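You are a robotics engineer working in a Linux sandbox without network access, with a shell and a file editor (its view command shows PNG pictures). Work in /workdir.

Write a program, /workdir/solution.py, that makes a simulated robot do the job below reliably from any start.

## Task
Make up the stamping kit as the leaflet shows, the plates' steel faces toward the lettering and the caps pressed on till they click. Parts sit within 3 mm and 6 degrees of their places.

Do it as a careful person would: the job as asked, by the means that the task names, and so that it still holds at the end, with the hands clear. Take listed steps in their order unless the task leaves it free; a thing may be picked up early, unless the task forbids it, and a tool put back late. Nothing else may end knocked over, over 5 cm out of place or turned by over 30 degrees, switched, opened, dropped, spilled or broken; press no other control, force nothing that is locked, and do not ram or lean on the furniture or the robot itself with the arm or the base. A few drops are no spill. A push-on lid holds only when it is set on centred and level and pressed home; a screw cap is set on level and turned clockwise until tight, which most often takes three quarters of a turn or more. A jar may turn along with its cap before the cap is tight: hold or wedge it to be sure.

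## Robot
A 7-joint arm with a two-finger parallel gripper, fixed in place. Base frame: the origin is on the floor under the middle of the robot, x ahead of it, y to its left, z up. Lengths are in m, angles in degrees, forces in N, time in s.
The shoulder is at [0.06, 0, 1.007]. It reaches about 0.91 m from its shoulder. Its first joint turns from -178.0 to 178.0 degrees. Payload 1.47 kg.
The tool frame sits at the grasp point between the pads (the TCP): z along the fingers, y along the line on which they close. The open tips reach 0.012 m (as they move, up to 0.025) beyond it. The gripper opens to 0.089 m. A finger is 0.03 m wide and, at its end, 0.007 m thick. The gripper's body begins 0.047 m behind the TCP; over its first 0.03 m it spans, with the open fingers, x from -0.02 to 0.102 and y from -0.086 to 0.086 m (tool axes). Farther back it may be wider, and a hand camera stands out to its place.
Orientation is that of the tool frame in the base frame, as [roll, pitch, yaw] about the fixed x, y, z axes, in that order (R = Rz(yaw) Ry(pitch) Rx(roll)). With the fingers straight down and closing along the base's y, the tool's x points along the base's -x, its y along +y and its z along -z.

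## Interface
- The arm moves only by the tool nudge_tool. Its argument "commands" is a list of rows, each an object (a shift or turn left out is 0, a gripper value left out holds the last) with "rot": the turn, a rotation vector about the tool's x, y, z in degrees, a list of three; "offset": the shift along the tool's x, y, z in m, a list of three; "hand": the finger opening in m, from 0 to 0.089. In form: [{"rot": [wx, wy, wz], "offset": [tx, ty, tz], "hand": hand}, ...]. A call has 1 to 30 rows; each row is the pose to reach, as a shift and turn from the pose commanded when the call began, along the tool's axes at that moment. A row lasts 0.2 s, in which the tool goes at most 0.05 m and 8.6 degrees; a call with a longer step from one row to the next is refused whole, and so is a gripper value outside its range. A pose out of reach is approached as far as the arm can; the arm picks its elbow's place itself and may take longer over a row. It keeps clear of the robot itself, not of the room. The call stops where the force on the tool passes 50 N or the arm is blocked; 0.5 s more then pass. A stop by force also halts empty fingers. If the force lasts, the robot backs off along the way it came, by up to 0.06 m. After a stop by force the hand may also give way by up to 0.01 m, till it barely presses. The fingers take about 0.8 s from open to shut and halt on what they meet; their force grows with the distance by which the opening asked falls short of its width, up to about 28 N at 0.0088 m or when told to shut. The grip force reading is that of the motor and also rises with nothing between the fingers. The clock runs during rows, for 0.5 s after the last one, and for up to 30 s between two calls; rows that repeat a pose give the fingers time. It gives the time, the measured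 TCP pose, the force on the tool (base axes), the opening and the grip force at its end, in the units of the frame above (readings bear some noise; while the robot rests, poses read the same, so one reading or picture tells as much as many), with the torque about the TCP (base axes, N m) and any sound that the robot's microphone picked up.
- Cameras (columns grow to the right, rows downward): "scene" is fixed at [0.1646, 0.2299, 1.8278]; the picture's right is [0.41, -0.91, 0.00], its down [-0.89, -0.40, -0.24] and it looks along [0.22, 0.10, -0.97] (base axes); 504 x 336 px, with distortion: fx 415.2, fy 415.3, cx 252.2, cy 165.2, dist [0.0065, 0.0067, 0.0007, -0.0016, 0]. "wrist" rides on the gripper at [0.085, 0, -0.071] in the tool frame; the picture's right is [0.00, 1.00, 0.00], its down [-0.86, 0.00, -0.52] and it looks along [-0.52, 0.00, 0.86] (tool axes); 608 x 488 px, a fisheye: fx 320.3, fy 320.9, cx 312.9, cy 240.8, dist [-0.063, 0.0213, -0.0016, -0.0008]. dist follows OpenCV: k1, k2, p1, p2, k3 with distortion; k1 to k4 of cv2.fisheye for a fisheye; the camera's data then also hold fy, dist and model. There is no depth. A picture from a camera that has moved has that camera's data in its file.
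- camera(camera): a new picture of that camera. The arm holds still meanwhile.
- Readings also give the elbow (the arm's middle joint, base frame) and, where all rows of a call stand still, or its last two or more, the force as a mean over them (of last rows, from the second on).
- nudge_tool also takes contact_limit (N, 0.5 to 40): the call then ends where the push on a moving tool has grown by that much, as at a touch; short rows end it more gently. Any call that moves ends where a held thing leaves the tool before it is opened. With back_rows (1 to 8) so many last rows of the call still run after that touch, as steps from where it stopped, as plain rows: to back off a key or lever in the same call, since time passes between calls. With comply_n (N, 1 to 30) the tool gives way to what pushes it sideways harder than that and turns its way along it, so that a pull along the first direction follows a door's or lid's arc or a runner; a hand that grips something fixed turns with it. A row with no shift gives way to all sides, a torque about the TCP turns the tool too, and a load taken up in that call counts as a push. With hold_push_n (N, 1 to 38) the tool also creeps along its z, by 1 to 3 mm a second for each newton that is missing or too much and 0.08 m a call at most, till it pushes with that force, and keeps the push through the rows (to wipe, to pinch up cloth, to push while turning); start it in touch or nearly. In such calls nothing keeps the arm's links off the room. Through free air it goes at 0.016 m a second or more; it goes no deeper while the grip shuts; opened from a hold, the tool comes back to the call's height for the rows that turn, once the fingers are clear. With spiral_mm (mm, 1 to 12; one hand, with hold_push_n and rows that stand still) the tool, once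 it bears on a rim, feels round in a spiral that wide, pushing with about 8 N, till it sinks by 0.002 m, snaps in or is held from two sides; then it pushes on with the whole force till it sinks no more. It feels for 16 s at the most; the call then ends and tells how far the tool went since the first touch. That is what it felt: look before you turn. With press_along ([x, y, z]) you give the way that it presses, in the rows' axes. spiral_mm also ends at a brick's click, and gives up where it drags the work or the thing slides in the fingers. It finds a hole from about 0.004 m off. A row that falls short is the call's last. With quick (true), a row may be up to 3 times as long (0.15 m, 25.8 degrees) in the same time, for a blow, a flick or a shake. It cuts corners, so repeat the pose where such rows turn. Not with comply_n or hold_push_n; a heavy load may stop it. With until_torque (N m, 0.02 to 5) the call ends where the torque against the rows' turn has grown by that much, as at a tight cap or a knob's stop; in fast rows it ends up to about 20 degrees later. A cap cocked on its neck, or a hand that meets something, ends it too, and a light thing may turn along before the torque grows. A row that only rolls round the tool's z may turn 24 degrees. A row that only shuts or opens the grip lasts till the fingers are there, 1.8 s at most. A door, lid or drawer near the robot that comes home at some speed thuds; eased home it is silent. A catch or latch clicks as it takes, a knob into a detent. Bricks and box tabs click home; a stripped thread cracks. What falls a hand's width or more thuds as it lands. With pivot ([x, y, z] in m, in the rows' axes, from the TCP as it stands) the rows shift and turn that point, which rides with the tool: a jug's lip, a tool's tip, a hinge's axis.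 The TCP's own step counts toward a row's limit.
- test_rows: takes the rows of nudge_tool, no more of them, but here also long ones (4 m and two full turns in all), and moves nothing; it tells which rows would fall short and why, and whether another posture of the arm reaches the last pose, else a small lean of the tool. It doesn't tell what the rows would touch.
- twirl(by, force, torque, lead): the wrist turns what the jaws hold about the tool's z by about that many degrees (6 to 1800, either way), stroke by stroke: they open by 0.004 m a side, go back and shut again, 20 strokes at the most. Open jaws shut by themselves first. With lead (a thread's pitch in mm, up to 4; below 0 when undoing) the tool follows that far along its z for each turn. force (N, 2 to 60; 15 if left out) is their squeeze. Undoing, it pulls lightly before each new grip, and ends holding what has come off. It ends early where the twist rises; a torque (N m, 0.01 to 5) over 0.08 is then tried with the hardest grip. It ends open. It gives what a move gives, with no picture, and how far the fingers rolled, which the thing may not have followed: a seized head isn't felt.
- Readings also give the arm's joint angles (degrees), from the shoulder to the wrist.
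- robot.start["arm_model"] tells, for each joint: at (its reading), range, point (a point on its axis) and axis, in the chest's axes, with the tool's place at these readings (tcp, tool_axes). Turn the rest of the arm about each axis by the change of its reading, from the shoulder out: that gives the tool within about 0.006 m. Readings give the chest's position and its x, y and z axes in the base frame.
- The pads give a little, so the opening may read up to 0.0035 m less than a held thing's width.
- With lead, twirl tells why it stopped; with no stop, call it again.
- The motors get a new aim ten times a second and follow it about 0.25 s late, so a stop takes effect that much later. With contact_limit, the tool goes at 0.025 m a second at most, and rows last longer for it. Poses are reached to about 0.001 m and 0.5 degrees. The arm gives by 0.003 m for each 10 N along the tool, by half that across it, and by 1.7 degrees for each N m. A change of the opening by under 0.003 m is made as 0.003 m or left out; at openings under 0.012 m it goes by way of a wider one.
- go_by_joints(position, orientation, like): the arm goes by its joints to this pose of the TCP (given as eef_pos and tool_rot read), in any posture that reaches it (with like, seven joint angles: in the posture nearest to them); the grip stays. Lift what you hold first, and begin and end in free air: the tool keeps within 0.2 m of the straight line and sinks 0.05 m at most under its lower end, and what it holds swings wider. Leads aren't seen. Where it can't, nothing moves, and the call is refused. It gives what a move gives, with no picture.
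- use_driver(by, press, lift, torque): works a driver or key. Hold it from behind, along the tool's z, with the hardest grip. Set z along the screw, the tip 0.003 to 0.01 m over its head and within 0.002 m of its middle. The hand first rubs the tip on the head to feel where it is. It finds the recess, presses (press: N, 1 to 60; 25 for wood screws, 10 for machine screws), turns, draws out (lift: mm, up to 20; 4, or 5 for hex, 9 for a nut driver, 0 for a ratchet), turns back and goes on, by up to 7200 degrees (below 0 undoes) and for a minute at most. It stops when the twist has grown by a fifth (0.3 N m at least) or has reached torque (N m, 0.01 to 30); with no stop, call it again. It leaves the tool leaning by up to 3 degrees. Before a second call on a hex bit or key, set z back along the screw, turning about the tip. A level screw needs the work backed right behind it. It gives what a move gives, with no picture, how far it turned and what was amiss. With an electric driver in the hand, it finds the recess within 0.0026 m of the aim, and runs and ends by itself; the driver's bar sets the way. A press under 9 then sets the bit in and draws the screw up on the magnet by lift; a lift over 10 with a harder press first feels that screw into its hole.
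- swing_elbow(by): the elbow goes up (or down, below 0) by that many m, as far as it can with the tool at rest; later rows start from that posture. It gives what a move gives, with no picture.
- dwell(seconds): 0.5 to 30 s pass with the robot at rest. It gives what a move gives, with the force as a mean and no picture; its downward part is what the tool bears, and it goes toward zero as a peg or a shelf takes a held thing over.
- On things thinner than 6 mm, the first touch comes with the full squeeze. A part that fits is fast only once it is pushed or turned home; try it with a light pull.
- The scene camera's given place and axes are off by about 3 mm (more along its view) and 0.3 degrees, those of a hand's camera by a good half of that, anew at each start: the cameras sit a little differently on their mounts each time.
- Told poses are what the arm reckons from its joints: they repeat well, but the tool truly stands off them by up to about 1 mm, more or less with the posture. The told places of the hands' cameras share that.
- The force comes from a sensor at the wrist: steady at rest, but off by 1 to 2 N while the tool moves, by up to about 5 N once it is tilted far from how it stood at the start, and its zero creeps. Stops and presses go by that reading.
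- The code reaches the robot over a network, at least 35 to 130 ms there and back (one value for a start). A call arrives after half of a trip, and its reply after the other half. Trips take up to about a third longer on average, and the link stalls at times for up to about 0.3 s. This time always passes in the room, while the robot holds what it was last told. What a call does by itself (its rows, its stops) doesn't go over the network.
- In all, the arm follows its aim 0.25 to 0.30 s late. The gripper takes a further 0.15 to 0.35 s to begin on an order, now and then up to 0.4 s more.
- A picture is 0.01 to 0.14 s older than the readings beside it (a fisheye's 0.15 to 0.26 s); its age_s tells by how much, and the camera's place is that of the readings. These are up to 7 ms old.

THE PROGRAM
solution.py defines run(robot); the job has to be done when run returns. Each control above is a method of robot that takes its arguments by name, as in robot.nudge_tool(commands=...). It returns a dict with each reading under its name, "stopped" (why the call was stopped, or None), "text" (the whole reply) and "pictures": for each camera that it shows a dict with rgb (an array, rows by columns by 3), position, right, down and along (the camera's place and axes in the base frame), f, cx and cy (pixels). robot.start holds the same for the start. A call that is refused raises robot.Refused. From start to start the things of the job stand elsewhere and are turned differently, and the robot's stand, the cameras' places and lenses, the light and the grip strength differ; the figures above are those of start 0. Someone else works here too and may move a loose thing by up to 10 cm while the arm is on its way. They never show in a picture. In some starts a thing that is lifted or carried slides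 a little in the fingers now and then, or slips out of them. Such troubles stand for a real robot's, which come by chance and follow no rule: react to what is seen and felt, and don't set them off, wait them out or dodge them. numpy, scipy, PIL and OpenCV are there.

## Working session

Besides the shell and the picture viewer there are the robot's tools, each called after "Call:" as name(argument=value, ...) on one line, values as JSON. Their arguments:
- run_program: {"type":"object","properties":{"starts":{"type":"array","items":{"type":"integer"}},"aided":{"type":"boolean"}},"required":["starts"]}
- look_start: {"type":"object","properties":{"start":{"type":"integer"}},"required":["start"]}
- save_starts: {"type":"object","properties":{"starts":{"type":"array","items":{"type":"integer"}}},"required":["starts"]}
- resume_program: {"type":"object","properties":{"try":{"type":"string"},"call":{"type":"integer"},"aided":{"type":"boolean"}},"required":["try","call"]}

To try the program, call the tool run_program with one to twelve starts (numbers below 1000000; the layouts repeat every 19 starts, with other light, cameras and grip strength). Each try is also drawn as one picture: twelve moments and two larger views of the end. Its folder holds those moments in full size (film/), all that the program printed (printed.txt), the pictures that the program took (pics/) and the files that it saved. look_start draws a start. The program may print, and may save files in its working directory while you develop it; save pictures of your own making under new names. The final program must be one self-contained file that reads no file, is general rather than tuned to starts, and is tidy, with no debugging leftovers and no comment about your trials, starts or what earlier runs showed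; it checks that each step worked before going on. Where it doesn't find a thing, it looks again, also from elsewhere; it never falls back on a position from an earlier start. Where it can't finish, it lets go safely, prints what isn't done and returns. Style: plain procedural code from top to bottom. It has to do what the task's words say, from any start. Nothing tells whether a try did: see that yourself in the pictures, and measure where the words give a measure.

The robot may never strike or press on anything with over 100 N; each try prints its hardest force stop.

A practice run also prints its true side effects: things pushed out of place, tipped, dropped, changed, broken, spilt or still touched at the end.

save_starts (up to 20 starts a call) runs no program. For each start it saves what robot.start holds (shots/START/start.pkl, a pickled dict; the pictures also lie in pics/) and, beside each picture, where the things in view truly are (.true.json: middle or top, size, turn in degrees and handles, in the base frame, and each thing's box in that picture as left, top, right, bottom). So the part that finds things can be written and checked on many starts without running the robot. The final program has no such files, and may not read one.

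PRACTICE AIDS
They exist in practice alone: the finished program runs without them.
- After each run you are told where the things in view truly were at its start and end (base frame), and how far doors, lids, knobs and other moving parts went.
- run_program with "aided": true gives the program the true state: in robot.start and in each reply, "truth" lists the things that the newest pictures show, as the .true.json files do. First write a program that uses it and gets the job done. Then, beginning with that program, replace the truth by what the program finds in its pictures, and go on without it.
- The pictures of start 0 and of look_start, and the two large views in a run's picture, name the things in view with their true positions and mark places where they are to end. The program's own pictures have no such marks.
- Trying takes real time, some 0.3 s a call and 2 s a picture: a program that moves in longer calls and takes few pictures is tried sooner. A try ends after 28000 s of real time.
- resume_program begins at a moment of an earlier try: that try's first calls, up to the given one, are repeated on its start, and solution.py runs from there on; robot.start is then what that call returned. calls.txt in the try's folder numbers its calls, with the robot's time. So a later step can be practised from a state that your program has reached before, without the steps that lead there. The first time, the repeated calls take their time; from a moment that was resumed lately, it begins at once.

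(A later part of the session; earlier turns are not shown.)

```bash
cd /workdir && cat src/d_plan.py
```

```text
# ---------------------------------------------------------------- planning

# A plan: its cost, the grasp (position, frame, opening, width), and the tool's last position (None: in the caddy) and frame.
NO_PLAN = (np.inf, None, None, None)


def read_arm_model(start):
    model, axes, origin = start["arm_model"], np.array(start["chest axes"]), np.array(start["chest position"])
    arm.update(rest=np.array(model["at"]), pivots=model["point"] @ axes + origin, axes=unit(model["axis"] @ axes),
               rest_p=model["tcp"] @ axes + origin, rest_R=(model["tool_axes"] @ axes).T)
    arm["shoulder"] = arm["pivots"][1]


def forward(joints):
    """Tool positions and frames for rows of joint angles, with each joint's pivot and axis."""
    R, shift, pivots, axes = np.tile(np.eye(3), (len(joints), 1, 1)), 0.0, [], []
    for pivot, axis, change in zip(arm["pivots"], arm["axes"], np.radians(joints - arm["rest"]).T):
        pivots.append(R @ pivot + shift)
        axes.append(R @ axis)
        R = R @ Rotation.from_rotvec(change[:, None] * axis).as_matrix()
        shift = pivots[-1] - R @ pivot
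    return R @ arm["rest_p"] + shift, R @ arm["rest_R"], np.stack(pivots, 1), np.stack(axes, 1)


def postures(points, frames):
    """Joint angles with the elbow up for tool poses, and their strain: infinite where a pose is out of reach."""
    swing = bearing(points - 0.27 * frames[:, :, 2] - arm["shoulder"])
    heading = bearing(frames[:, :, 0] - frames[:, 2:, 0] * frames[:, :, 2] / (frames[:, 2:, 2] - 1))
    joints = np.tile([0.0, 0, 0, 100, 0, 80, 0], (len(points), 1))
    joints[:, 0], joints[:, 6] = swing, (swing - heading + 180) % 360 - 180
    for _ in range(14):
        p, R, pivots, axes = forward(joints)
        miss = np.c_[points - p, 0.3 * Rotation.from_matrix(frames @ R.transpose(0, 2, 1)).as_rotvec()]
        slopes = np.concatenate([np.cross(axes, p[:, None] - pivots), 0.3 * axes], 2)
        slopes[:, 2] = 0
        step = np.degrees(np.linalg.solve(slopes @ slopes.transpose(0, 2, 1) + 1e-4 * np.eye(7), slopes @ miss[..., None]))[..., 0]
        joints += step / np.maximum(1, abs(step).max(1, keepdims=True) / 20)
    joints[:, 6] = (joints[:, 6] + 180) % 360 - 180
    room = np.minimum(joints - JOINTS[0], JOINTS[1] - joints)
    reached = (room.min(1) > 0) & (np.linalg.norm(miss, axis=1) < 0.001) & (pivots[:, 5, 2] > world["table"] + 0.14)
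    awkward = np.maximum(40 - joints[:, 5], abs(joints[:, 4]) - 80).clip(0, 40) ** 2 / 160     # the wrist is straight or turned over
    return joints, np.where(reached, 3 * np.exp(-abs(room) / 10).sum(1) + abs(joints[:, 6]) / 300 + awkward, np.inf)


def skin(thing, pitch):
    """Points on the faces of a thing's box."""
    points = combinations(*[np.linspace(-0.5, 0.5, int(np.ceil(length / pitch)) + 1) for length in thing["size"]]).T
    return placed(thing, points[abs(points).max(1) > 0.499] * thing["size"])


def hand_points(gap):
    pieces = finger_blocks(gap) + [block(p, np.eye(3), size) for p, size in HAND]
    return np.vstack([skin(piece, 0.008 + 0.11 * max(0, -piece["p"][2])) for piece in pieces])


def distance(thing, points):
    """Signed distance of points from a thing."""
    local = (points - thing["p"]) @ thing["R"]
    if thing.get("kind") in ROUND:
        radial = np.hypot(local[:, 0], local[:, 1])
        excess = [np.c_[radial - ends[:, 0].max(), abs(local[:, 2] - (ends[0, 2] + ends[-1, 2]) / 2) - np.ptp(ends[:, 2]) / 2]
                  for ends, _ in thing["sections"]]
    else:
        excess = [abs(local) - thing["size"] / 2]
    return np.min([np.linalg.norm(np.maximum(e, 0), axis=1) + np.minimum(e.max(1), 0) for e in excess], 0)


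def solids(but=None):
    """Everything that stands on the table, except the flat mats."""
    things = known_parts() + world["rack"] + world["heaps"] + [world["caddy"], world["leaflet"]]
    return [thing for thing in things if thing is not but]


def ground(places):
    """The height of the table or the mat at places (x, y)."""
    return world["table"] + MAT * np.any([spacing(mat, places) < 0.002 for mat in world["mats"]], 0)


def cell_of(places):
    index = np.round((places[..., :2] - GRID[0, 0]) / CELL).astype(int)
    return tuple(np.moveaxis(np.clip(index, 0, np.array(GRID.shape[:2]) - 1), -1, 0))


def clearances(points, frames, shape, things):
    """For each tool pose, how far the shape's points stay from the table, the walls, the mats and each of the things."""
    cloud = points[:, None] + shape @ frames.transpose(0, 2, 1)
    gaps = [cloud[..., 2].min(1) - world["table"], world["walls"][cell_of(cloud)].min(1) - 0.02]
    for thing in world["mats"] + things:
        reach = abs(thing["R"]) @ thing["size"] / 2 + 0.03
        near = abs(cloud[..., 2] - thing["p"][2]) < reach[2]
        near[near] = (abs(cloud[near][:, :2] - thing["p"][:2]) < reach[:2]).all(1)
        gap = np.full(near.shape, 0.05)
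        gap[near] = distance(thing, cloud[near]) - 0.008 * (thing is world["leaflet"])
        gaps.append(gap.min(1))
    return np.array(gaps).T


def judge(points, frames, gap, things, least=0.001, backs=(0, 0.02, 0.045)):
    """The cost of bringing the hand to each pose along its fingers: infinite where it would touch or not reach."""
    shape, cost = hand_points(gap), np.full(len(points), np.inf)
    able = np.flatnonzero(points[:, 2] + (frames[:, 2] @ shape.T).min(1) > world["table"] + least)
    if len(able):
        cost[able] = postures(points[able], frames[able])[1]
    able = np.flatnonzero(cost < np.inf)
    for chunk in (able[k:k + 200] for k in range(0, len(able), 200)):
        gaps = np.min([clearances(points[chunk] - back * frames[chunk, :, 2], frames[chunk], shape, things) for back in backs], 0)
        risk = 12 * np.exp(-np.maximum(gaps - least, 0) / 0.004)
        risk[:, 0] *= 0.4
        risk[:, 2:2 + len(world["mats"])] *= 0.4
        cost[chunk] += np.where(gaps.min(1) > least, risk.sum(1), np.inf)
    return cost


def plan_seating(part, seat):
    """The plan that takes an upright round part straight to its seat."""
    _, _, tip, width = SEATING[part["kind"]]
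    lean, higher, spin = combinations((0, 8, -8, 16, -16, 24, -24), (0, 0.002, 0.004), range(0, 360, 10))
    frames = tool_frame(spin, lean)
    points = (tip + higher - part["size"][2] / 2)[:, None] * UP - TIP * frames[:, :, 2]
    give = judge(placed(seat, points), seat["R"] @ frames, width + 0.009, solids(part)) + abs(lean) / 2 + higher / 0.0005
    ends = np.repeat(np.arange(0, len(give), 36) + give.reshape(-1, 36).argmin(1), 36)
    best = NO_PLAN
    for spare, worry in SPARES:
        cost = judge(placed(part, points), part["R"] @ frames, width + spare, solids(part)) + give[ends] + worry
        k = cost.argmin()
        if cost[k] < best[0]:
            grasp = (placed(part, points[k]), part["R"] @ frames[k], width + spare, width)
            best = (cost[k], grasp, None, seat["R"] @ frames[ends[k]])
    return best


def free_spots(part):
    """The best places to put a part down, with their cost. Only what lies between the big things is surely table."""
    places = GRID[::4, ::4].reshape(-1, 2)
    known = world["mats"] + world["heaps"] + [world["caddy"], world["leaflet"]]
    hull = cv2.convexHull(np.float32(np.vstack([placed(thing, corners(thing["size"]))[:, :2] for thing in known])))
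    places = places[[cv2.pointPolygonTest(hull, place, True) > 0.015 for place in places.tolist()]]
    room = np.min([spacing(thing, places) for thing in solids(part) + world["shunned"]], 0)
    edge = np.min([abs(spacing(mat, places)) for mat in world["mats"]], 0)
    bare = cv2.blur(world["bare"], (9, 9))[cell_of(places)]
    behind = (places - world["leaflet"]["p"][:2]) @ unit(world["leaflet"]["R"][:2, 1]) > -0.08
    cost = 30 * np.exp(-room / 0.02) + 20 * np.exp(-edge / 0.012) + 4 * (1 - bare) + 3 * np.linalg.norm(places - part["p"][:2], axis=1)
    cost += ((np.linalg.norm(places - arm["shoulder"][:2], axis=1) - 0.5) / 0.12) ** 2
    order = []
    for k in np.argsort(cost):
        if room[k] > 0.03 and edge[k] > 0.02 and not behind[k] and all(np.linalg.norm(places[k] - places[j]) > 0.02 for j in order):
            order.append(k)
    return places[order[:40]], cost[order[:40]]


def round_holds(part):
    """Ways to hold a round part, by a waist or by its ends."""
    ways = []
    for height, width in WAISTS[part["kind"]]:
        lean, side, depth = combinations(np.arange(-180, 180, 7.5), np.arange(-2, 3) * 0.004, (0.004, 0.008))
        ways.append((width, height - part["size"][2] / 2, tool_frame(0, lean), side, depth, 3 * (width < 0.02)))
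    end, side, depth = combinations((90, -90), np.arange(-3, 4) * 0.004, (0.004, 0.008))
    ways.append((part["size"][2], 0, turn("x", end[:, None]) @ tool_frame(0), side, depth, 8))
    for width, height, frames, side, depth, cost in ways:
        offsets = height * UP - side[:, None] * frames[:, :, 0] - (tip_reach(width) - depth)[:, None] * frames[:, :, 2]
        yield width, frames, offsets, cost + (side / 0.006) ** 2 + (0.008 - depth) / 0.002


def flat_holds(part):
    """Ways to hold a flat part: by its faces from any edge, or across its long edges with the tips level with the far face."""
    half, leans = part["size"] / 2, (0, 10, -10, 20, -20, 32, -32, 45, -45, 58, -58)
    edge, along, depth, lean, spin = combinations((0, 90, 180, 270), (0, 0.4, -0.4, 0.8, -0.8), (0.022, 0.015, 0.008), leans, (0, 180))
    sides = turn("y", edge[:, None])
    frames = sides @ tool_frame(spin, lean)
    tips = (sides[:, :, 0] * along[:, None] + sides[:, :, 2]) * half - depth[:, None] * sides[:, :, 2]
    yield 2 * half[1], frames, tips - TIP * frames[:, :, 2], 8 * abs(along) + ((0.022 - depth) / 0.004) ** 2 + abs(lean) / 5
    face, along, lean, spin = combinations((90, -90), (0, 0.35, -0.35, 0.7, -0.7), leans, (0, 180))
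    sides = turn("x", face[:, None])
    frames = sides @ tool_frame(spin, lean)
    tips = (sides[:, :, 0] * along[:, None] - 0.8 * sides[:, :, 2]) * half + PAD * np.sign(lean)[:, None] * frames[:, :, 0]
    yield 2 * half[2], frames, tips - tip_reach(2 * half[2]) * frames[:, :, 2], 8 + 8 * abs(along) + abs(lean) / 15


def holds(part):
    """The ways to hold a part in which only the pads touch it: width, then tool frames and TCPs in its frame, and costs."""
    for width, frames, offsets, cost in flat_holds(part) if part["kind"] in FLAT else round_holds(part):
        cloud = offsets[:, None] + hand_points(width + 0.003) @ frames.transpose(0, 2, 1)
        free = np.array([distance(dict(part, p=np.zeros(3), R=np.eye(3)), points).min() > 0.0005 for points in cloud])
        yield width, frames[free], offsets[free], cost[free]


def plan_flat(part, k):
    """The plan that takes a flat part to its seat or, as a step toward that, stands it on end in its slot or lays it down."""
    ways = list(holds(part))
    widths = np.concatenate([np.full(len(way[1]), way[0]) for way in ways])
    frames, offsets, worry = (np.concatenate([way[n] for way in ways]) for n in (1, 2, 3))

    def costs(thing, spare, wanted):
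        cost, R = np.full(len(widths), np.inf), thing["R"] @ frames
        for width, *_ in ways:
            some = wanted & (widths == width) & (R[:, 2, 2] < -0.3)
            cost[some] = judge(placed(thing, offsets[some]), R[some], width + spare, solids(part), 0.0005)
        return cost

    takes = np.array([costs(part, spare, True) + more + worry for spare, more in SPARES])
    take = takes.min(0)
    ends = [seat_of(k, flip) for flip in FLIPS[:1 if part["kind"] == "plate" else 4]]
    gives = [costs(end, 0.009, take < np.inf) for end in ends]
    further = np.arange(len(ends)) * 2.0
    if np.min(take + gives) > 35:
        mat, size = world["mats"][1], part["size"]
        ends += [seat_of(k, turn("y", 90) @ flip) for flip in FLIPS]
        lying = turn("x", 90 * np.sign(part["R"][2, 1] + 1e-9))
        if all(spacing(mat, other["p"][:2]) > 0 for other in world["parts"] if other is not part):
            ends += [dict(part, p=mat["p"] + UP * (MAT + size[1]) / 2, R=turn("z", yaw) @ lying) for yaw in range(0, 360, 30)]
        gives, further = np.array([costs(end, 0.009, True) for end in ends]), np.r_[further, np.full(len(ends) - len(further), np.inf)]
        for _ in range(2):
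            further = np.minimum(further, 25 + (gives + worry + (gives + further[:, None]).min(0)).min(1))
    total = take + gives + further[:, None]
    end, hold = np.unravel_index(total.argmin(), total.shape)
    grasp = (placed(part, offsets[hold]), part["R"] @ frames[hold], widths[hold] + SPARES[takes[:, hold].argmin()][0], widths[hold])
    lies = abs(ends[end]["R"][2, 1]) > 0.5
    return total.min(), grasp, placed(ends[end], offsets[hold]) if lies else None, ends[end]["R"] @ frames[hold]


def put_leans(part, width, frames, offsets):
    """For each hold, the cost, the hand's lean and the TCP's height for putting the part down upright or else lying."""
    leans = np.arange(-60, 61, 3.75)
    ups = tool_frame(0, leans)[:, 2]
    vertical = ups @ frames.transpose(0, 2, 1)
    surface = np.vstack([points for points, _ in part["sections"]])
    resting = (vertical @ offsets[..., None])[..., 0] - (vertical @ surface.T).min(2)
    fall = np.maximum(0.002 - (ups @ hand_points(width + 0.012).T).min(1) - resting, 0)
    tilts = angle(vertical, UP)
    cost = np.where(tilts < 12, (tilts / 5) ** 2, np.where(abs(tilts - 90) < 2, 40, np.inf))
    cost = np.where(fall < 0.007, cost + fall / 0.001 + (leans / 30) ** 2, np.inf)
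    best = np.arange(len(cost)), cost.argmin(1)
    return cost[best], leans[best[1]], (resting + fall)[best]


def plan_putting(part, width, frame, offset):
    """Where to put a round part down from a hold; if it comes to lie, then so that it can be stood up from there."""
    (worry,), (lean,), (height,) = put_leans(part, width, frame[None], offset[None])
    spots, cost = free_spots(part)
    if not len(spots) or worry == np.inf:
        return np.inf, None, None
    index, heading = combinations(range(len(spots)), range(0, 360, 15))
    spots, frames = np.c_[spots, ground(spots)][index.astype(int)], tool_frame(heading, lean)
    poses = frames @ frame.T
    points = spots + poses @ offset * [1, 1, 0] + height * UP
    cost = cost[index.astype(int)] + judge(points, frames, width + 0.012, solids(part))
    if abs(poses[0, 2, 2]) < 0.5:
        nexts = [tool_frame(bearing(-np.sign(slant) * poses[:, :, 2]), slant) for slant in (58, -32)]
        cost += np.min([judge(spots + 0.024 * UP - 0.02 * R[:, :, 2], R, 0.045, solids(part)) for R in nexts], 0).clip(0, 60)
    k = cost.argmin()
    return cost[k], points[k], frames[k]


def plan_staging(part):
    """The plan to put a round part down elsewhere: upright if the hand can turn that far, else lying."""
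    options = []
    for width, frames, offsets, worry in holds(part):
        worry = worry + put_leans(part, width, frames, offsets)[0]
        hold, spin = combinations(np.flatnonzero(worry < np.inf), range(0, 360, 15))
        poses = part["R"] @ turn("z", spin[:, None])
        R = poses @ frames[hold.astype(int)]
        steep = (R[:, 2, 2] < -0.47) & (abs(R[:, 2, 1]) < 0.55)
        hold, R = hold[steep].astype(int), R[steep]
        points = part["p"] + (poses[steep] @ offsets[hold, :, None])[..., 0]
        for spare, more in SPARES:
            cost = judge(points, R, width + spare, solids(part)) + worry[hold] + more + 3 * (1 + R[:, 2, 2]) + 8 * R[:, 2, 1] ** 2
            options += [(cost[k], (points[k], R[k], width + spare, width), frames[hold[k]], offsets[hold[k]])
                        for k in np.argsort(cost)[:4] if cost[k] < np.inf]
    best = NO_PLAN
    for cost, grasp, frame, offset in sorted(options, key=lambda option: option[0]):
        if cost + 15 < best[0]:
            worry, p, R = plan_putting(part, grasp[3], frame, offset)
            best = min(best, (cost + worry, grasp, p, R), key=lambda plan: plan[0])
    return best


def plan_round(part, k):
    direct = plan_seating(part, seat_of(k)) if tilt(part) < 7 else NO_PLAN
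    staged = plan_staging(part) if direct[0] > 22 else NO_PLAN
    return direct if direct[0] < staged[0] + 5 else staged


def plan_route(p, R, gap):
    """Way points from here to a pose: up, across by turning the joints evenly, and down. The first clear one, or the best."""
    shape = hand_points(gap)
    if arm["held"]:
        shape = np.vstack([shape, skin(arm["held"], 0.01)])
    ends, frames = np.array([arm["p"], p]), np.array([arm["R"], R])
    inward, things, best = unit((arm["shoulder"] - ends) * [1, 1, 0]), solids(), (-np.inf, None)
    enough = min(0.018, clearances(ends, frames, shape, things).min() - 0.001)
    for height, pull in sorted(combinations(np.arange(0.075, 0.4, 0.03), (0, 0.04, 0.1, 0.18)).T.tolist(), key=sum):
        vias = ends.copy()
        vias[:, 2] = np.maximum(ends[:, 2], world["table"] + height - (frames[:, 2] @ shape.T).min(1))
        vias += inward * np.minimum(pull, np.linalg.norm((vias - arm["shoulder"])[:, :2], axis=1) - 0.38).clip(0)[:, None]
        joints, strain = postures(vias, frames)
        count = 2 + int(max(abs(joints[1] - joints[0]).max() / 5, np.linalg.norm(vias[1] - vias[0]) / 0.025))
        points, turns = forward(np.linspace(*joints, count))[:2]
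        points[:, 2] = np.linspace(*vias[:, 2], count)
        points[[0, -1]], turns[[0, -1]] = vias, frames
        legs = np.linspace(ends, vias, 7)[1:]
        room = min(clearances(points, turns, shape, things).min() - 0.018,
                   clearances(legs.reshape(-1, 3), np.tile(frames, (6, 1, 1)), shape, things).min() - enough)
        room = min(room, 0) - 0.01 * (strain.sum() == np.inf)
        if room > best[0]:
            best = (room, (points, turns))
        if room == 0:
            break
    return best[1]
```

```bash
cd /workdir && cat src/e_move.py
```

```text
# ---------------------------------------------------------------- moving and looking

def note(reply):
    """Keeps the readings of a reply, and notices a click or the loss of the held part."""
    arm.update(p=np.array(reply["eef_pos"], float), R=turn("xyz", reply["tool_rot"]), gap=reply["finger_gap"],
               stopped=reply["stopped"])
    arm["clicked"] |= any(word in str(reply.get("heard")) for word in ("snap", "click"))
    if arm["held"] and arm["gap"] < 0.4 * arm["width"]:
        world["parts"].append(arm["taken"])
        arm["held"], world["stale"] = None, True


def nudge(rows, **options):
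    note(arm["robot"].nudge_tool(commands=rows, **options))


def grip(gap):
    nudge([{"hand": float(min(gap, WIDE))}])


def follow(points, frames, step=0.04, **options):
    """Leads the tool through the poses in rows that are short enough; False if it was stopped."""
    left = list(zip(points, frames))
    for _ in range(12):
        rows, p, R = [], arm["p"], arm["R"]
        while left and len(rows) < 30 and np.linalg.norm(turn_between(arm["R"], R)) < 150:
            spin = turn_between(R, left[0][1])
            share = 1 / max(1, np.ceil(max(np.linalg.norm(left[0][0] - p) / step, np.linalg.norm(spin) / 7.5)))
            p, R = p + share * (left[0][0] - p), R @ Rotation.from_rotvec(share * spin, degrees=True).as_matrix()
            rows.append({"offset": ((p - arm["p"]) @ arm["R"]).tolist(), "rot": turn_between(arm["R"], R).tolist()})
            left = left[1:] if share == 1 else left
        nudge(rows, **options)
        if arm["stopped"] or not left:
            break
    return not arm["stopped"]


def move(p, R=None, **options):
    return follow([p], [arm["R"] if R is None else R], **options)


def is_at(p, R, shift, degrees):
    return np.linalg.norm(arm["p"] - p) < shift and np.linalg.norm(turn_between(arm["R"], R)) < degrees


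def settle(p, R):
    """Takes out the small error with which a move ends."""
    for _ in range(3):
        if is_at(p, R, 0.0003, 0.3) or not move(p, R):
            break


def swing_to(p, R):
    """Goes by the joints to a pose in free air, into the posture with the elbow up."""
    try:
        note(arm["robot"].go_by_joints(position=list(p), like=postures(p[None], R[None])[0][0].tolist(),
                                       orientation=Rotation.from_matrix(R).as_euler("xyz", degrees=True).tolist()))
    except arm["robot"].Refused:
        return False
    return True


def travel(p, R, gap=None):
    """Goes to a pose over the things, changing the opening on the way; False if it didn't get there as it set out."""
    held = arm["held"]
    points, frames = plan_route(p, R, arm["gap"] if gap is None else gap)
    if gap is not None and abs(gap - arm["gap"]) > 0.002:
        if not is_at(points[0], frames[0], 0.003, 3) and not move(points[0]):
            return False
        grip(gap)
    if not follow([*points, p], [*frames, R]):
        return False
    if not is_at(p, R, 0.008, 4):
        high = max(p[2], world["table"] + 0.3) * UP
        if not (move(arm["p"] * [1, 1, 0] + high) and swing_to(p * [1, 1, 0] + high, R) and move(p, R)):
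            return False
    return is_at(p, R, 0.008, 4) and arm["held"] is held


def carried():
    """The held part where it is now."""
    return dict(arm["held"], p=arm["p"] + arm["R"] @ arm["held"]["p"], R=arm["R"] @ arm["held"]["R"])


def look():
    """A view from where the hand is, once it is still; the held part is blanked out, except in "unblanked"."""
    nudge([{}, {}])
    view = new_view(arm["robot"].camera(camera="wrist")["pictures"]["wrist"], arm["p"], arm["R"], arm["gap"])
    view["unblanked"] = view["free"].copy()
    if arm["held"]:
        for points, _ in arm["held"]["sections"]:
            pixels = project(view, placed(carried(), points * 1.08))
            cv2.fillConvexPoly(view["free"], cv2.convexHull(pixels.round().astype(np.int32)), 0)
    return view


def look_closely(thing, count, reach=0.2, views=()):
    """Adds that many views of a thing, each from a side that differs from the earlier ones."""
    heading, height, roll, far = combinations(range(0, 360, 15), (48, 58, 70), (0, 25, -25, 50, -50), (1, 1.3))
    frames = tool_frame(heading, height - 59) @ Rotation.from_rotvec(np.radians(roll)[:, None] * CAMERA_AXIS).as_matrix()
    backs = -frames @ CAMERA_AXIS
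    eyes = thing["p"] + (reach * far)[:, None] * backs
    points, gap = eyes - frames @ CAMERA, arm["gap"] if arm["held"] else WIDE
    cost = judge(points, frames, gap, solids(), 0.02, (0,)) + abs(roll) / 25 + (height - 48) / 12 + 6 * (far - 1)
    spots = placed(thing, corners(thing["size"]) * [0.5, 0.5, 0.6] + [0, 0, 0.15 * thing["size"][2]])
    for k in np.flatnonzero(cost < np.inf):
        cost[k] += 6 * hidden(spots, eyes[k], solids(thing)).mean()
    normal = thing["R"][:, 1] * (thing.get("kind") in FLAT)
    cost += 10 * np.clip(0.45 - abs(backs @ normal), 0, 1)
    views, wanted = list(views), len(views) + count
    for _ in range(count + 2):
        earlier = [unit(view["eye"] - thing["p"]) for view in views]
        alike = sum(np.clip(70 - angle(backs, back), 0, 70) ** 2 / 300 + 4 * (backs @ normal * (back @ normal) > 0) for back in earlier)
        k = np.argmin(cost + alike + np.linalg.norm(turn_between(arm["R"], frames), axis=1) / 300)
        if len(views) < wanted and cost[k] < np.inf:
            cost[k] = np.inf
            if travel(points[k], frames[k], None if arm["held"] else WIDE):
                views.append(look())
    return views


def overlook(azimuth, radius, lean):
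    """The pose high over the table from which the camera surveys it."""
    return arm["shoulder"] + turn("z", azimuth) @ [radius, 0, 0.07], tool_frame(azimuth, lean)


def first_look():
    """Calibrates the camera by the fingers and finds roughly where the caddy and the leaflet stand."""
    grip(WIDE)
    move(np.r_[arm["p"][:2], max(arm["p"][2], arm["shoulder"][2] + 0.11)])
    views = []
    for azimuth, radius, lean in ((15, 0.42, 40), (-10, 0.36, 30), (40, 0.32, 25), (-40, 0.32, 25), (70, 0.3, 25)):
        pose = overlook(azimuth, radius, lean)
        if swing_to(*pose) or move(*pose):
            views.append(look())
            calibrate(views, (12, 8, 5, 3, 2, 2))
        if len(views) > 1 and any(read_fixtures(views, height) for height in TABLE_HEIGHTS[:2 * len(views) - 3]):
            return True
    return False


def survey():
    """Looks the table over from many places, each time from slightly other ones, and builds the world anew."""
    middle = bearing(world["caddy"]["p"] - arm["shoulder"]) + (0, 6, -6)[world["surveys"] % 3]
    places = [(middle + a, 0.42, 40) for a in (-36, -12, 12, 36)] + [(middle + a, 0.30, 22) for a in (42, 14, -14, -42)]
    far = [look() for place in places if travel(*overlook(*place), None if arm["held"] else WIDE)]
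    world["surveys"] += 1
    if len(far) < 3 or not read_fixtures(far, world["table"]):
        return False
    find_mats(far)
    near = look_closely(world["caddy"], 3, 0.28)
    blank_leaflet(near)
    if not world["set"] and not arm["held"]:
        calibrate(far + near, (4, 3, 2, 2), world["caddy"])
        world["table"] = world["caddy"]["p"][2] - CADDY[2] / 2
    caddy = dict(world["caddy"], p=np.r_[world["caddy"]["p"][:2], world["table"] + CADDY[2] / 2])
    move_caddy(fit(caddy, near + far, [0.003, 0.003, 0, 0, 0, 1], (4, 2, 2), world["set"].values()))
    read_parts(far + near)
    if len(known_parts()) + bool(arm["held"]) < len(KIT):
        more = [view for mat in world["mats"] for view in look_closely(mat, 3, 0.28)]
        blank_leaflet(more)
        read_parts(far + near + more)
    world["stale"] = False
    return True
```

```bash
cd /workdir && cat src/f_job.py
```

```text
# ---------------------------------------------------------------- the job

def seat_of(k, stance=np.eye(3)):
    """The part of a step as it is to stand or, turned by the stance, as it may stand there in between."""
    kind, colour, x, y = KIT[k]
    seat = new_part(kind, colour, placed(world["caddy"], np.array([x, y, CADDY[2] / 2 - DEPTH])), world["caddy"]["R"] @ stance)
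    if kind in ("head", "cap"):
        seat["p"][:2] = world["set"][k % 3]["p"][:2]
    seat["p"][2] += SEATING[kind][0] + abs(stance[2]) @ seat["size"] / 2
    return seat


def is_seated(part, k, shift=0.004):
    """Whether a part's middle and top are where they belong, and a plate faces the right way."""
    seat, top = seat_of(k), part["size"] * UP / 2
    facing = part["kind"] != "plate" or angle(part["R"][:, 1], seat["R"][:, 1]) < 10
    off = max(np.linalg.norm(part["p"] - seat["p"]), 0.9 * np.linalg.norm(placed(part, top) - placed(seat, top)))
    return facing and off < shift


def forget(part):
    world["parts"] = [other for other in world["parts"] if other is not part]


def near_parts(part, reach):
    return [other for other in world["parts"] if other is not part and np.linalg.norm(other["p"] - part["p"]) < reach]


def vanished(part, views):
    """Whether the views show the bare ground through the place where the part was."""
    spots = placed(part, (corners([0.3, 0.3, 0.3]) + [0, 0, 0.2 * (part["kind"] in FLAT)]) * part["size"])
    bare = []
    for view in views:
        pixels = project(view, spots)
        visible = (sample(view["free"], pixels) > 0.99) & ~hidden(spots, view["eye"], solids(part))
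        bare += list(sample(view["is"]["ground"], pixels)[visible])
    return len(bare) > 5 and np.mean(bare) > 0.75


def pose_of(part, views):
    """The part fitted anew to the views, and let down on the table, mat, rack or caddy if it is nearly there."""
    if part["kind"] in FLAT:
        found = pose_flat(part, [part["p"]], views, solids(part))
    else:
        found = pose_round(part["kind"], part["colour"], part["p"], views, solids(part))
    above = min(foot(found) - world["table"] - np.array([0, MAT, MAT + RACK[2], CADDY[2]]), key=abs)
    return dict(found, p=found["p"] - UP * above * (abs(above) < 0.003))


def examine(part, wary):
    """Measures a part and its neighbours from close by; False if it is not there or, when wary, a neighbour is gone."""
    views = look_closely(part, 2)
    if not views or (wary and any(vanished(other, views) for other in near_parts(part, 0.16))):
        return False
    found = pose_of(part, views)
    if found["match"] < 0.6 or tilt(found) > 5:
        views = look_closely(found if found["match"] > 0.3 else part, 1, views=views)
        found = pose_of(part, views)
    if found["match"] < 0.4:
        world["doubts"].append((name_of(part), part["p"]))
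    if found["match"] < 0.3 or any(np.linalg.norm(other["p"] - found["p"]) < 0.015 for other in near_parts(part, 0.1)):
        return False
    part.update(found)
    for other in near_parts(part, 0.085):
        found = pose_of(other, views)
        if found["match"] > 0.5 and found["seen"] > 40 and np.linalg.norm(found["p"] - other["p"]) < 0.015:
            other.update(found)
    return True


def locate(k, wary):
    """The part for a step, freshly measured; the table is surveyed again when things aren't where they were."""
    for _ in range(4):
        surveyed = world["stale"] and survey()
        known, seat = [part for part in world["parts"] if name_of(part) == KIT[k][:2]], seat_of(k)
        if known:
            part = min(known, key=lambda part: tilt(part) / 90 - part["match"] + part.get("tries", 0) / 4
                       - 9 * (np.linalg.norm(part["p"] - seat["p"]) < 0.025))
            if examine(part, wary and not surveyed):
                return part
        wary, world["stale"] = False, True
    return None


def back_off(way):
    move(arm["p"] - way * arm["R"][:, 2], step=0.02)


def drift(part, view):
    """How far the view shows a part to lie off its known place, on the level; None if it isn't there."""
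    R = turn("z", bearing(arm["R"][:, 1]))
    level = dict(part, R=R, sections=[(points @ part["R"].T @ R, colour) for points, colour in part["sections"]])
    seen = fit(level, [view], [0.002, 0.001 if part["kind"] in FLAT else 0.002, 0, 0, 0, 0], (7, 4, 2, 2), solids(part))
    least = 0.45 if vanished(part, [view]) else 0.15 * (seen["seen"] > 20)
    if seen["match"] < least or np.linalg.norm(seen["p"] - part["p"]) > 0.005:
        return None
    shift = (seen["p"] - part["p"]) * (seen["match"] > 0.35)
    return shift * min(1, np.linalg.norm(shift) / 0.003)


def by_edges(part, width):
    return part["kind"] in FLAT and width > 2 * part["size"][1]


def pick(part, p, R, opening, width):
    """Checks the part once more from just before the grasp, takes it and lifts it."""
    if not travel(p - 0.04 * R[:, 2], R, opening):
        return False
    shift, world["stale"] = drift(part, look()), True
    if shift is None:
        return False
    p, part["p"] = p + shift, part["p"] + shift
    settle(p - 0.04 * R[:, 2], R)
    move(p, R, step=0.01, contact_limit=6)
    if np.linalg.norm(arm["p"] - p) < 0.004:
        if by_edges(part, width):
            ahead = (tip_reach(width) - tip_reach(opening)) * R[:, 2]      # the tips come forward as they shut
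            move(p + ahead + 0.003 * R[:, 2], R, step=0.002, contact_limit=2.5)
            settle(arm["p"] - ahead, R)
        grip(0)
        if abs(arm["gap"] - width) < min(0.005, 0.6 * width):
            arm.update(held=dict(part, p=(part["p"] - arm["p"]) @ arm["R"] * [1, 0, 1], R=R.T @ part["R"]), taken=part, width=width)
            forget(part)
            world["stale"] = False
            move(arm["p"] + 0.04 * UP, step=0.01)
            return bool(arm["held"])
        grip(opening)
    back_off(0.04)
    return False


def let_go():
    """Opens a little and draws the hand back along its fingers; gives the part as it was left."""
    part, arm["held"] = carried(), None
    grip(arm["width"] + 0.009)
    back_off(0.045)
    return part


def put_down(p, R):
    """Lowers the held part till it touches and lets it go; a spot where it doesn't touch at that height is shunned."""
    if not travel(p + 0.03 * UP, R):
        return
    free = move(p + 0.006 * UP, R, step=0.004, contact_limit=4) and move(p - 0.008 * UP, R, step=0.002, contact_limit=3)
    if arm["held"] and not free and arm["p"][2] < p[2] + 0.012:
        part = let_go()
        world["parts"].append(dict(part, R=np.eye(3)) if tilt(part) < 20 and part["kind"] in ROUND else part)
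    elif arm["held"]:
        world["shunned"].append(block(carried()["p"], np.eye(3), [0.04] * 3))
        move(p + 0.03 * UP, R, step=0.01)


def put_aside():
    """Puts the held part down on a free spot as it is held or, failing that, where it was taken."""
    for _ in range(3):
        held = arm["held"]
        if held and held["kind"] in ROUND:
            cost, p, R = plan_putting(carried(), arm["width"], held["R"].T, -held["p"] @ held["R"])
            if cost < np.inf:
                put_down(p, R)
    if arm["held"]:
        R = arm["taken"]["R"] @ arm["held"]["R"].T
        put_down(arm["taken"]["p"] - R @ arm["held"]["p"], R)


def tool_at(seat, R):
    """The tool pose, turned as little as may be from R, that has the held part in its seat."""
    frame = R @ arm["held"]["R"]
    R = (seat["R"] if seat["kind"] in FLAT else turn("z", bearing(frame[:, 1]) - 90)) @ arm["held"]["R"].T
    return seat["p"] - R @ arm["held"]["p"], R


def take_aim(k, least):
    """From over the seat, measures the caddy, the barrel under a head or cap, and the part in the fingers."""
    view, standing = look(), list(world["set"].values())
    caddy = fit(world["caddy"], [view], [0.002, 0.002, 0, 0, 0, 0.5], (7, 4, 2, 2), standing)
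    if caddy["match"] < least or not arm["held"]:
        return False
    move_caddy(caddy)
    if KIT[k][0] in ("head", "cap"):
        barrel = world["set"][k % 3]
        found = fit(barrel, [view], [0.001, 0.001, 0, 0, 0, 0], (4, 2, 2), solids(barrel))
        if found["match"] > 0.3 and is_seated(found, k % 3, 0.0025):
            barrel["p"] = found["p"]
    check_hold(dict(view, free=view["unblanked"]))
    return True


def check_hold(view):
    """Notes how the part has moved in the fingers; one that is held by its faces is seen only edge on."""
    part = found = carried()
    if part["kind"] in ROUND:
        found = best_match(fit(dict(part, p=part["p"] - slide * UP), [view], [0.0003, 0.0003, 0.003, 0, 0, 0], (5, 3, 2))
                           for slide in (0, 0.004, 0.008, 0.012))
        found["p"] = part["p"] + (found["p"] - part["p"]) * UP * (part["p"][2] - found["p"][2] > 0.0015)
    elif by_edges(part, arm["width"]):
        found = fit(part, [view], [0.003, 0.001, 0.0003, 0, 0, 3], (10, 6, 3, 2))
    if found is not part and found["match"] > 0.3:
        arm["held"].update(p=(found["p"] - arm["p"]) @ arm["R"], R=arm["R"].T @ found["R"])


def feel_foot():
    """Touches the caddy's top with the held part, to feel how far it stands out of the fingers."""
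    start, top = arm["p"], world["caddy"]["p"][2] + CADDY[2] / 2
    if not move(start + (top - 0.006 - foot(carried())) * UP, step=0.002, contact_limit=2.5) and arm["held"]:
        arm["held"]["p"] = arm["held"]["p"] + (top - foot(carried())) * UP @ arm["R"]
    move(arm["p"] + 0.02 * UP, step=0.01)


def push(force, rows=5, **options):
    nudge([{}] * rows, hold_push_n=force, press_along=(-UP @ arm["R"]).tolist(), **options)


def lower_in(p, R, kind):
    """Lowers the held part to its seat, with a light push where it catches; False if it stays on the rim."""
    slid, gentle = (0.009, 0.5) if kind in FLAT else (0, 1)
    over, height = p + (SEATING[kind][1] + 0.004 + slid) * UP, np.inf
    if move(over + 0.012 * UP, R, step=0.01) and move(over, R, step=0.005, contact_limit=4):
        settle(over, R)
    if arm["held"]:
        move(p - 0.003 * UP, R, step=0.003 * gentle, contact_limit=5 * gentle)
    while arm["held"] and p[2] + 0.003 < arm["p"][2] < height - 0.001:
        height = arm["p"][2]
        push(9 * gentle, 8)
    if arm["p"][2] > p[2] + 0.004 + slid:
        move(arm["p"] + 0.02 * UP, step=0.01)
        return False
    return bool(arm["held"])


def insert(k, R):
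    """Takes the held part over its seat, lowers it in and lets it go; where it doesn't go in, it is tried nearby."""
    kind, surveys = KIT[k][0], world["surveys"]
    stance = np.round(world["caddy"]["R"].T @ R @ arm["held"]["R"]) if kind in FLAT else np.eye(3)
    for x, y in ((0, 0), (0, 0), (1, 0), (-1, 0), (0, 1), (0, -1), (1, 1), (-1, -1), (1, -1), (-1, 1), (2, 0), (-2, 0)):
        if not arm["held"]:
            break
        p, R = tool_at(seat_of(k, stance), R)
        if not travel(p + (SEATING[kind][1] + 0.028) * UP - 0.011 * (kind in FLAT) * world["caddy"]["R"][:, 1], R):
            break
        if not take_aim(k, 0.36 if world["surveys"] == surveys else 0.25):
            if arm["held"]:
                survey()
            continue
        if kind in FLAT:
            feel_foot()
        if arm["held"]:
            p, R = tool_at(seat_of(k, stance), R)
            if lower_in(p + turn("z", bearing(R[:, 1])) @ [0.0013 * y, 0.0018 * x, 0], R, kind):
                let_go()
                confirm(k, stance)
                return True
    return False


def confirm(k, stance):
    """Looks whether the part just let go stands in its seat. If not, or if it had to be turned up, it needs a closer look."""
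    seat = seat_of(k, stance)
    found = fit(seat, [look()], [0.002, 0.002, 0, 3, 3 * (seat["kind"] in ROUND), 0], (7, 4, 2, 2), solids())
    if found["match"] > 0.25 and is_seated(found, k) and tilt(arm["taken"]) < 15:
        world["set"][k] = dict(found, R=seat["R"]) if seat["kind"] in ROUND else found
    else:
        world["parts"].append(dict(seat, match=0.0))


def press_cap(k):
    """Presses on the middle of the cap with the shut finger tips, harder and harder, until it clicks."""
    top = world["set"][k]["p"] + UP * (world["set"][k]["size"][2] / 2 + 0.002)
    heading, lean = combinations(range(0, 360, 15), (0, 10, -10, 20, -20))
    frames = tool_frame(heading, lean)
    points = top - TIP * frames[:, :, 2] + 0.014 * np.sign(lean)[:, None] * frames[:, :, 0]
    cost = judge(points + 0.01 * UP, frames, 0, solids(world["set"][k])) + abs(lean)
    best = np.argmin(cost + np.linalg.norm(turn_between(arm["R"], frames), axis=1) / 30)
    p, R = points[best], frames[best]
    if not travel(p + 0.015 * UP, R, 0):
        return
    settle(p + 0.015 * UP, R)
    move(p - 0.006 * UP, R, step=0.005, contact_limit=4)
    for force in (8, 14, 20, 26, 32, 38):
        if not arm["clicked"] and abs(arm["p"][2] - p[2]) < 0.02:
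            push(force)
    move(p + 0.02 * UP, R, step=0.01)


def do_step(k):
    """Gets one part into its seat, setting it down and taking it anew on the way if it can't be taken there as it is."""
    arm["clicked"] = False
    for attempt in range(10):
        part = locate(k, attempt % 2 == 0)
        if part is None:
            return False
        part["tries"] = part.get("tries", 0) + 1
        if is_seated(part, k, 0.004 + 0.002 * (part["tries"] > 3)):
            forget(part)
            world["set"][k] = part
        else:
            cost, grasp, p, R = plan_flat(part, k) if part["kind"] in FLAT else plan_round(part, k)
            if cost == np.inf:
                world["stale"] = attempt % 2 == 1
            elif pick(part, *grasp):
                if p is None:
                    insert(k, R)
                else:
                    put_down(p, R)
        if arm["held"]:
            put_aside()
        if arm["held"]:
            return False
        if k in world["set"] and KIT[k][0] == "cap":
            press_cap(k)
            if not arm["clicked"]:
                world["parts"].append(dict(world["set"].pop(k), match=0.0))
        if k in world["set"]:
            return True
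    return False


def inspect():
    """Looks the kit over; a polish, plate or scraper that is no longer seen in its seat counts as loose again."""
    views = look_closely(world["caddy"], 3, 0.26)
    if views:
        move_caddy(fit(world["caddy"], views, [0.002, 0.002, 0, 0, 0, 0.5], (7, 4, 2, 2), world["set"].values()))
        for k, part in list(world["set"].items()):
            found = fit(part, views, [0.002, 0.002, 0.002, 3, 3, 1 * (part["kind"] in FLAT)], (5, 3, 2, 2), solids(part))
            if part["kind"] in ("polish", *FLAT) and (vanished(part, views) or not is_seated(found, k)):
                world["parts"].append(world["set"].pop(k))


def make_up_kit():
    """Does the leaflet's steps in order, and once more those that are left or that the last look finds undone."""
    for last in (False, True):
        for k, (kind, *_) in enumerate(KIT):
            if k not in world["set"] and not arm["held"] and (kind not in ("head", "cap") or k - 3 in world["set"]):
                do_step(k)
        if not last and not arm["held"]:
            inspect()


def run(robot):
    arm.clear()
    world.clear()
    arm.update(robot=robot, held=None, clicked=False)
    world.update(mount=np.zeros(6), table=0.0, set={}, parts=[], rack=[], mats=[], heaps=[], shunned=[], doubts=[], surveys=0)
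    note(robot.start)
    read_arm_model(robot.start)
    if first_look() and (survey() or survey()):
        try:
            make_up_kit()
        except robot.Refused as refusal:
            print("A move was refused:", refusal)
        if arm["held"]:
            move(arm["p"] * [1, 1, 0] + world["table"] * UP, step=0.004, contact_limit=4)
            let_go()
        travel(*overlook(bearing(world["caddy"]["p"] - arm["shoulder"]), 0.36, 10))
    undone = [f"{colour} {kind}" for k, (kind, colour, _, _) in enumerate(KIT) if k not in world["set"]]
    print("Not done: " + ", ".join(undone) if undone else "The kit is made up.")
```

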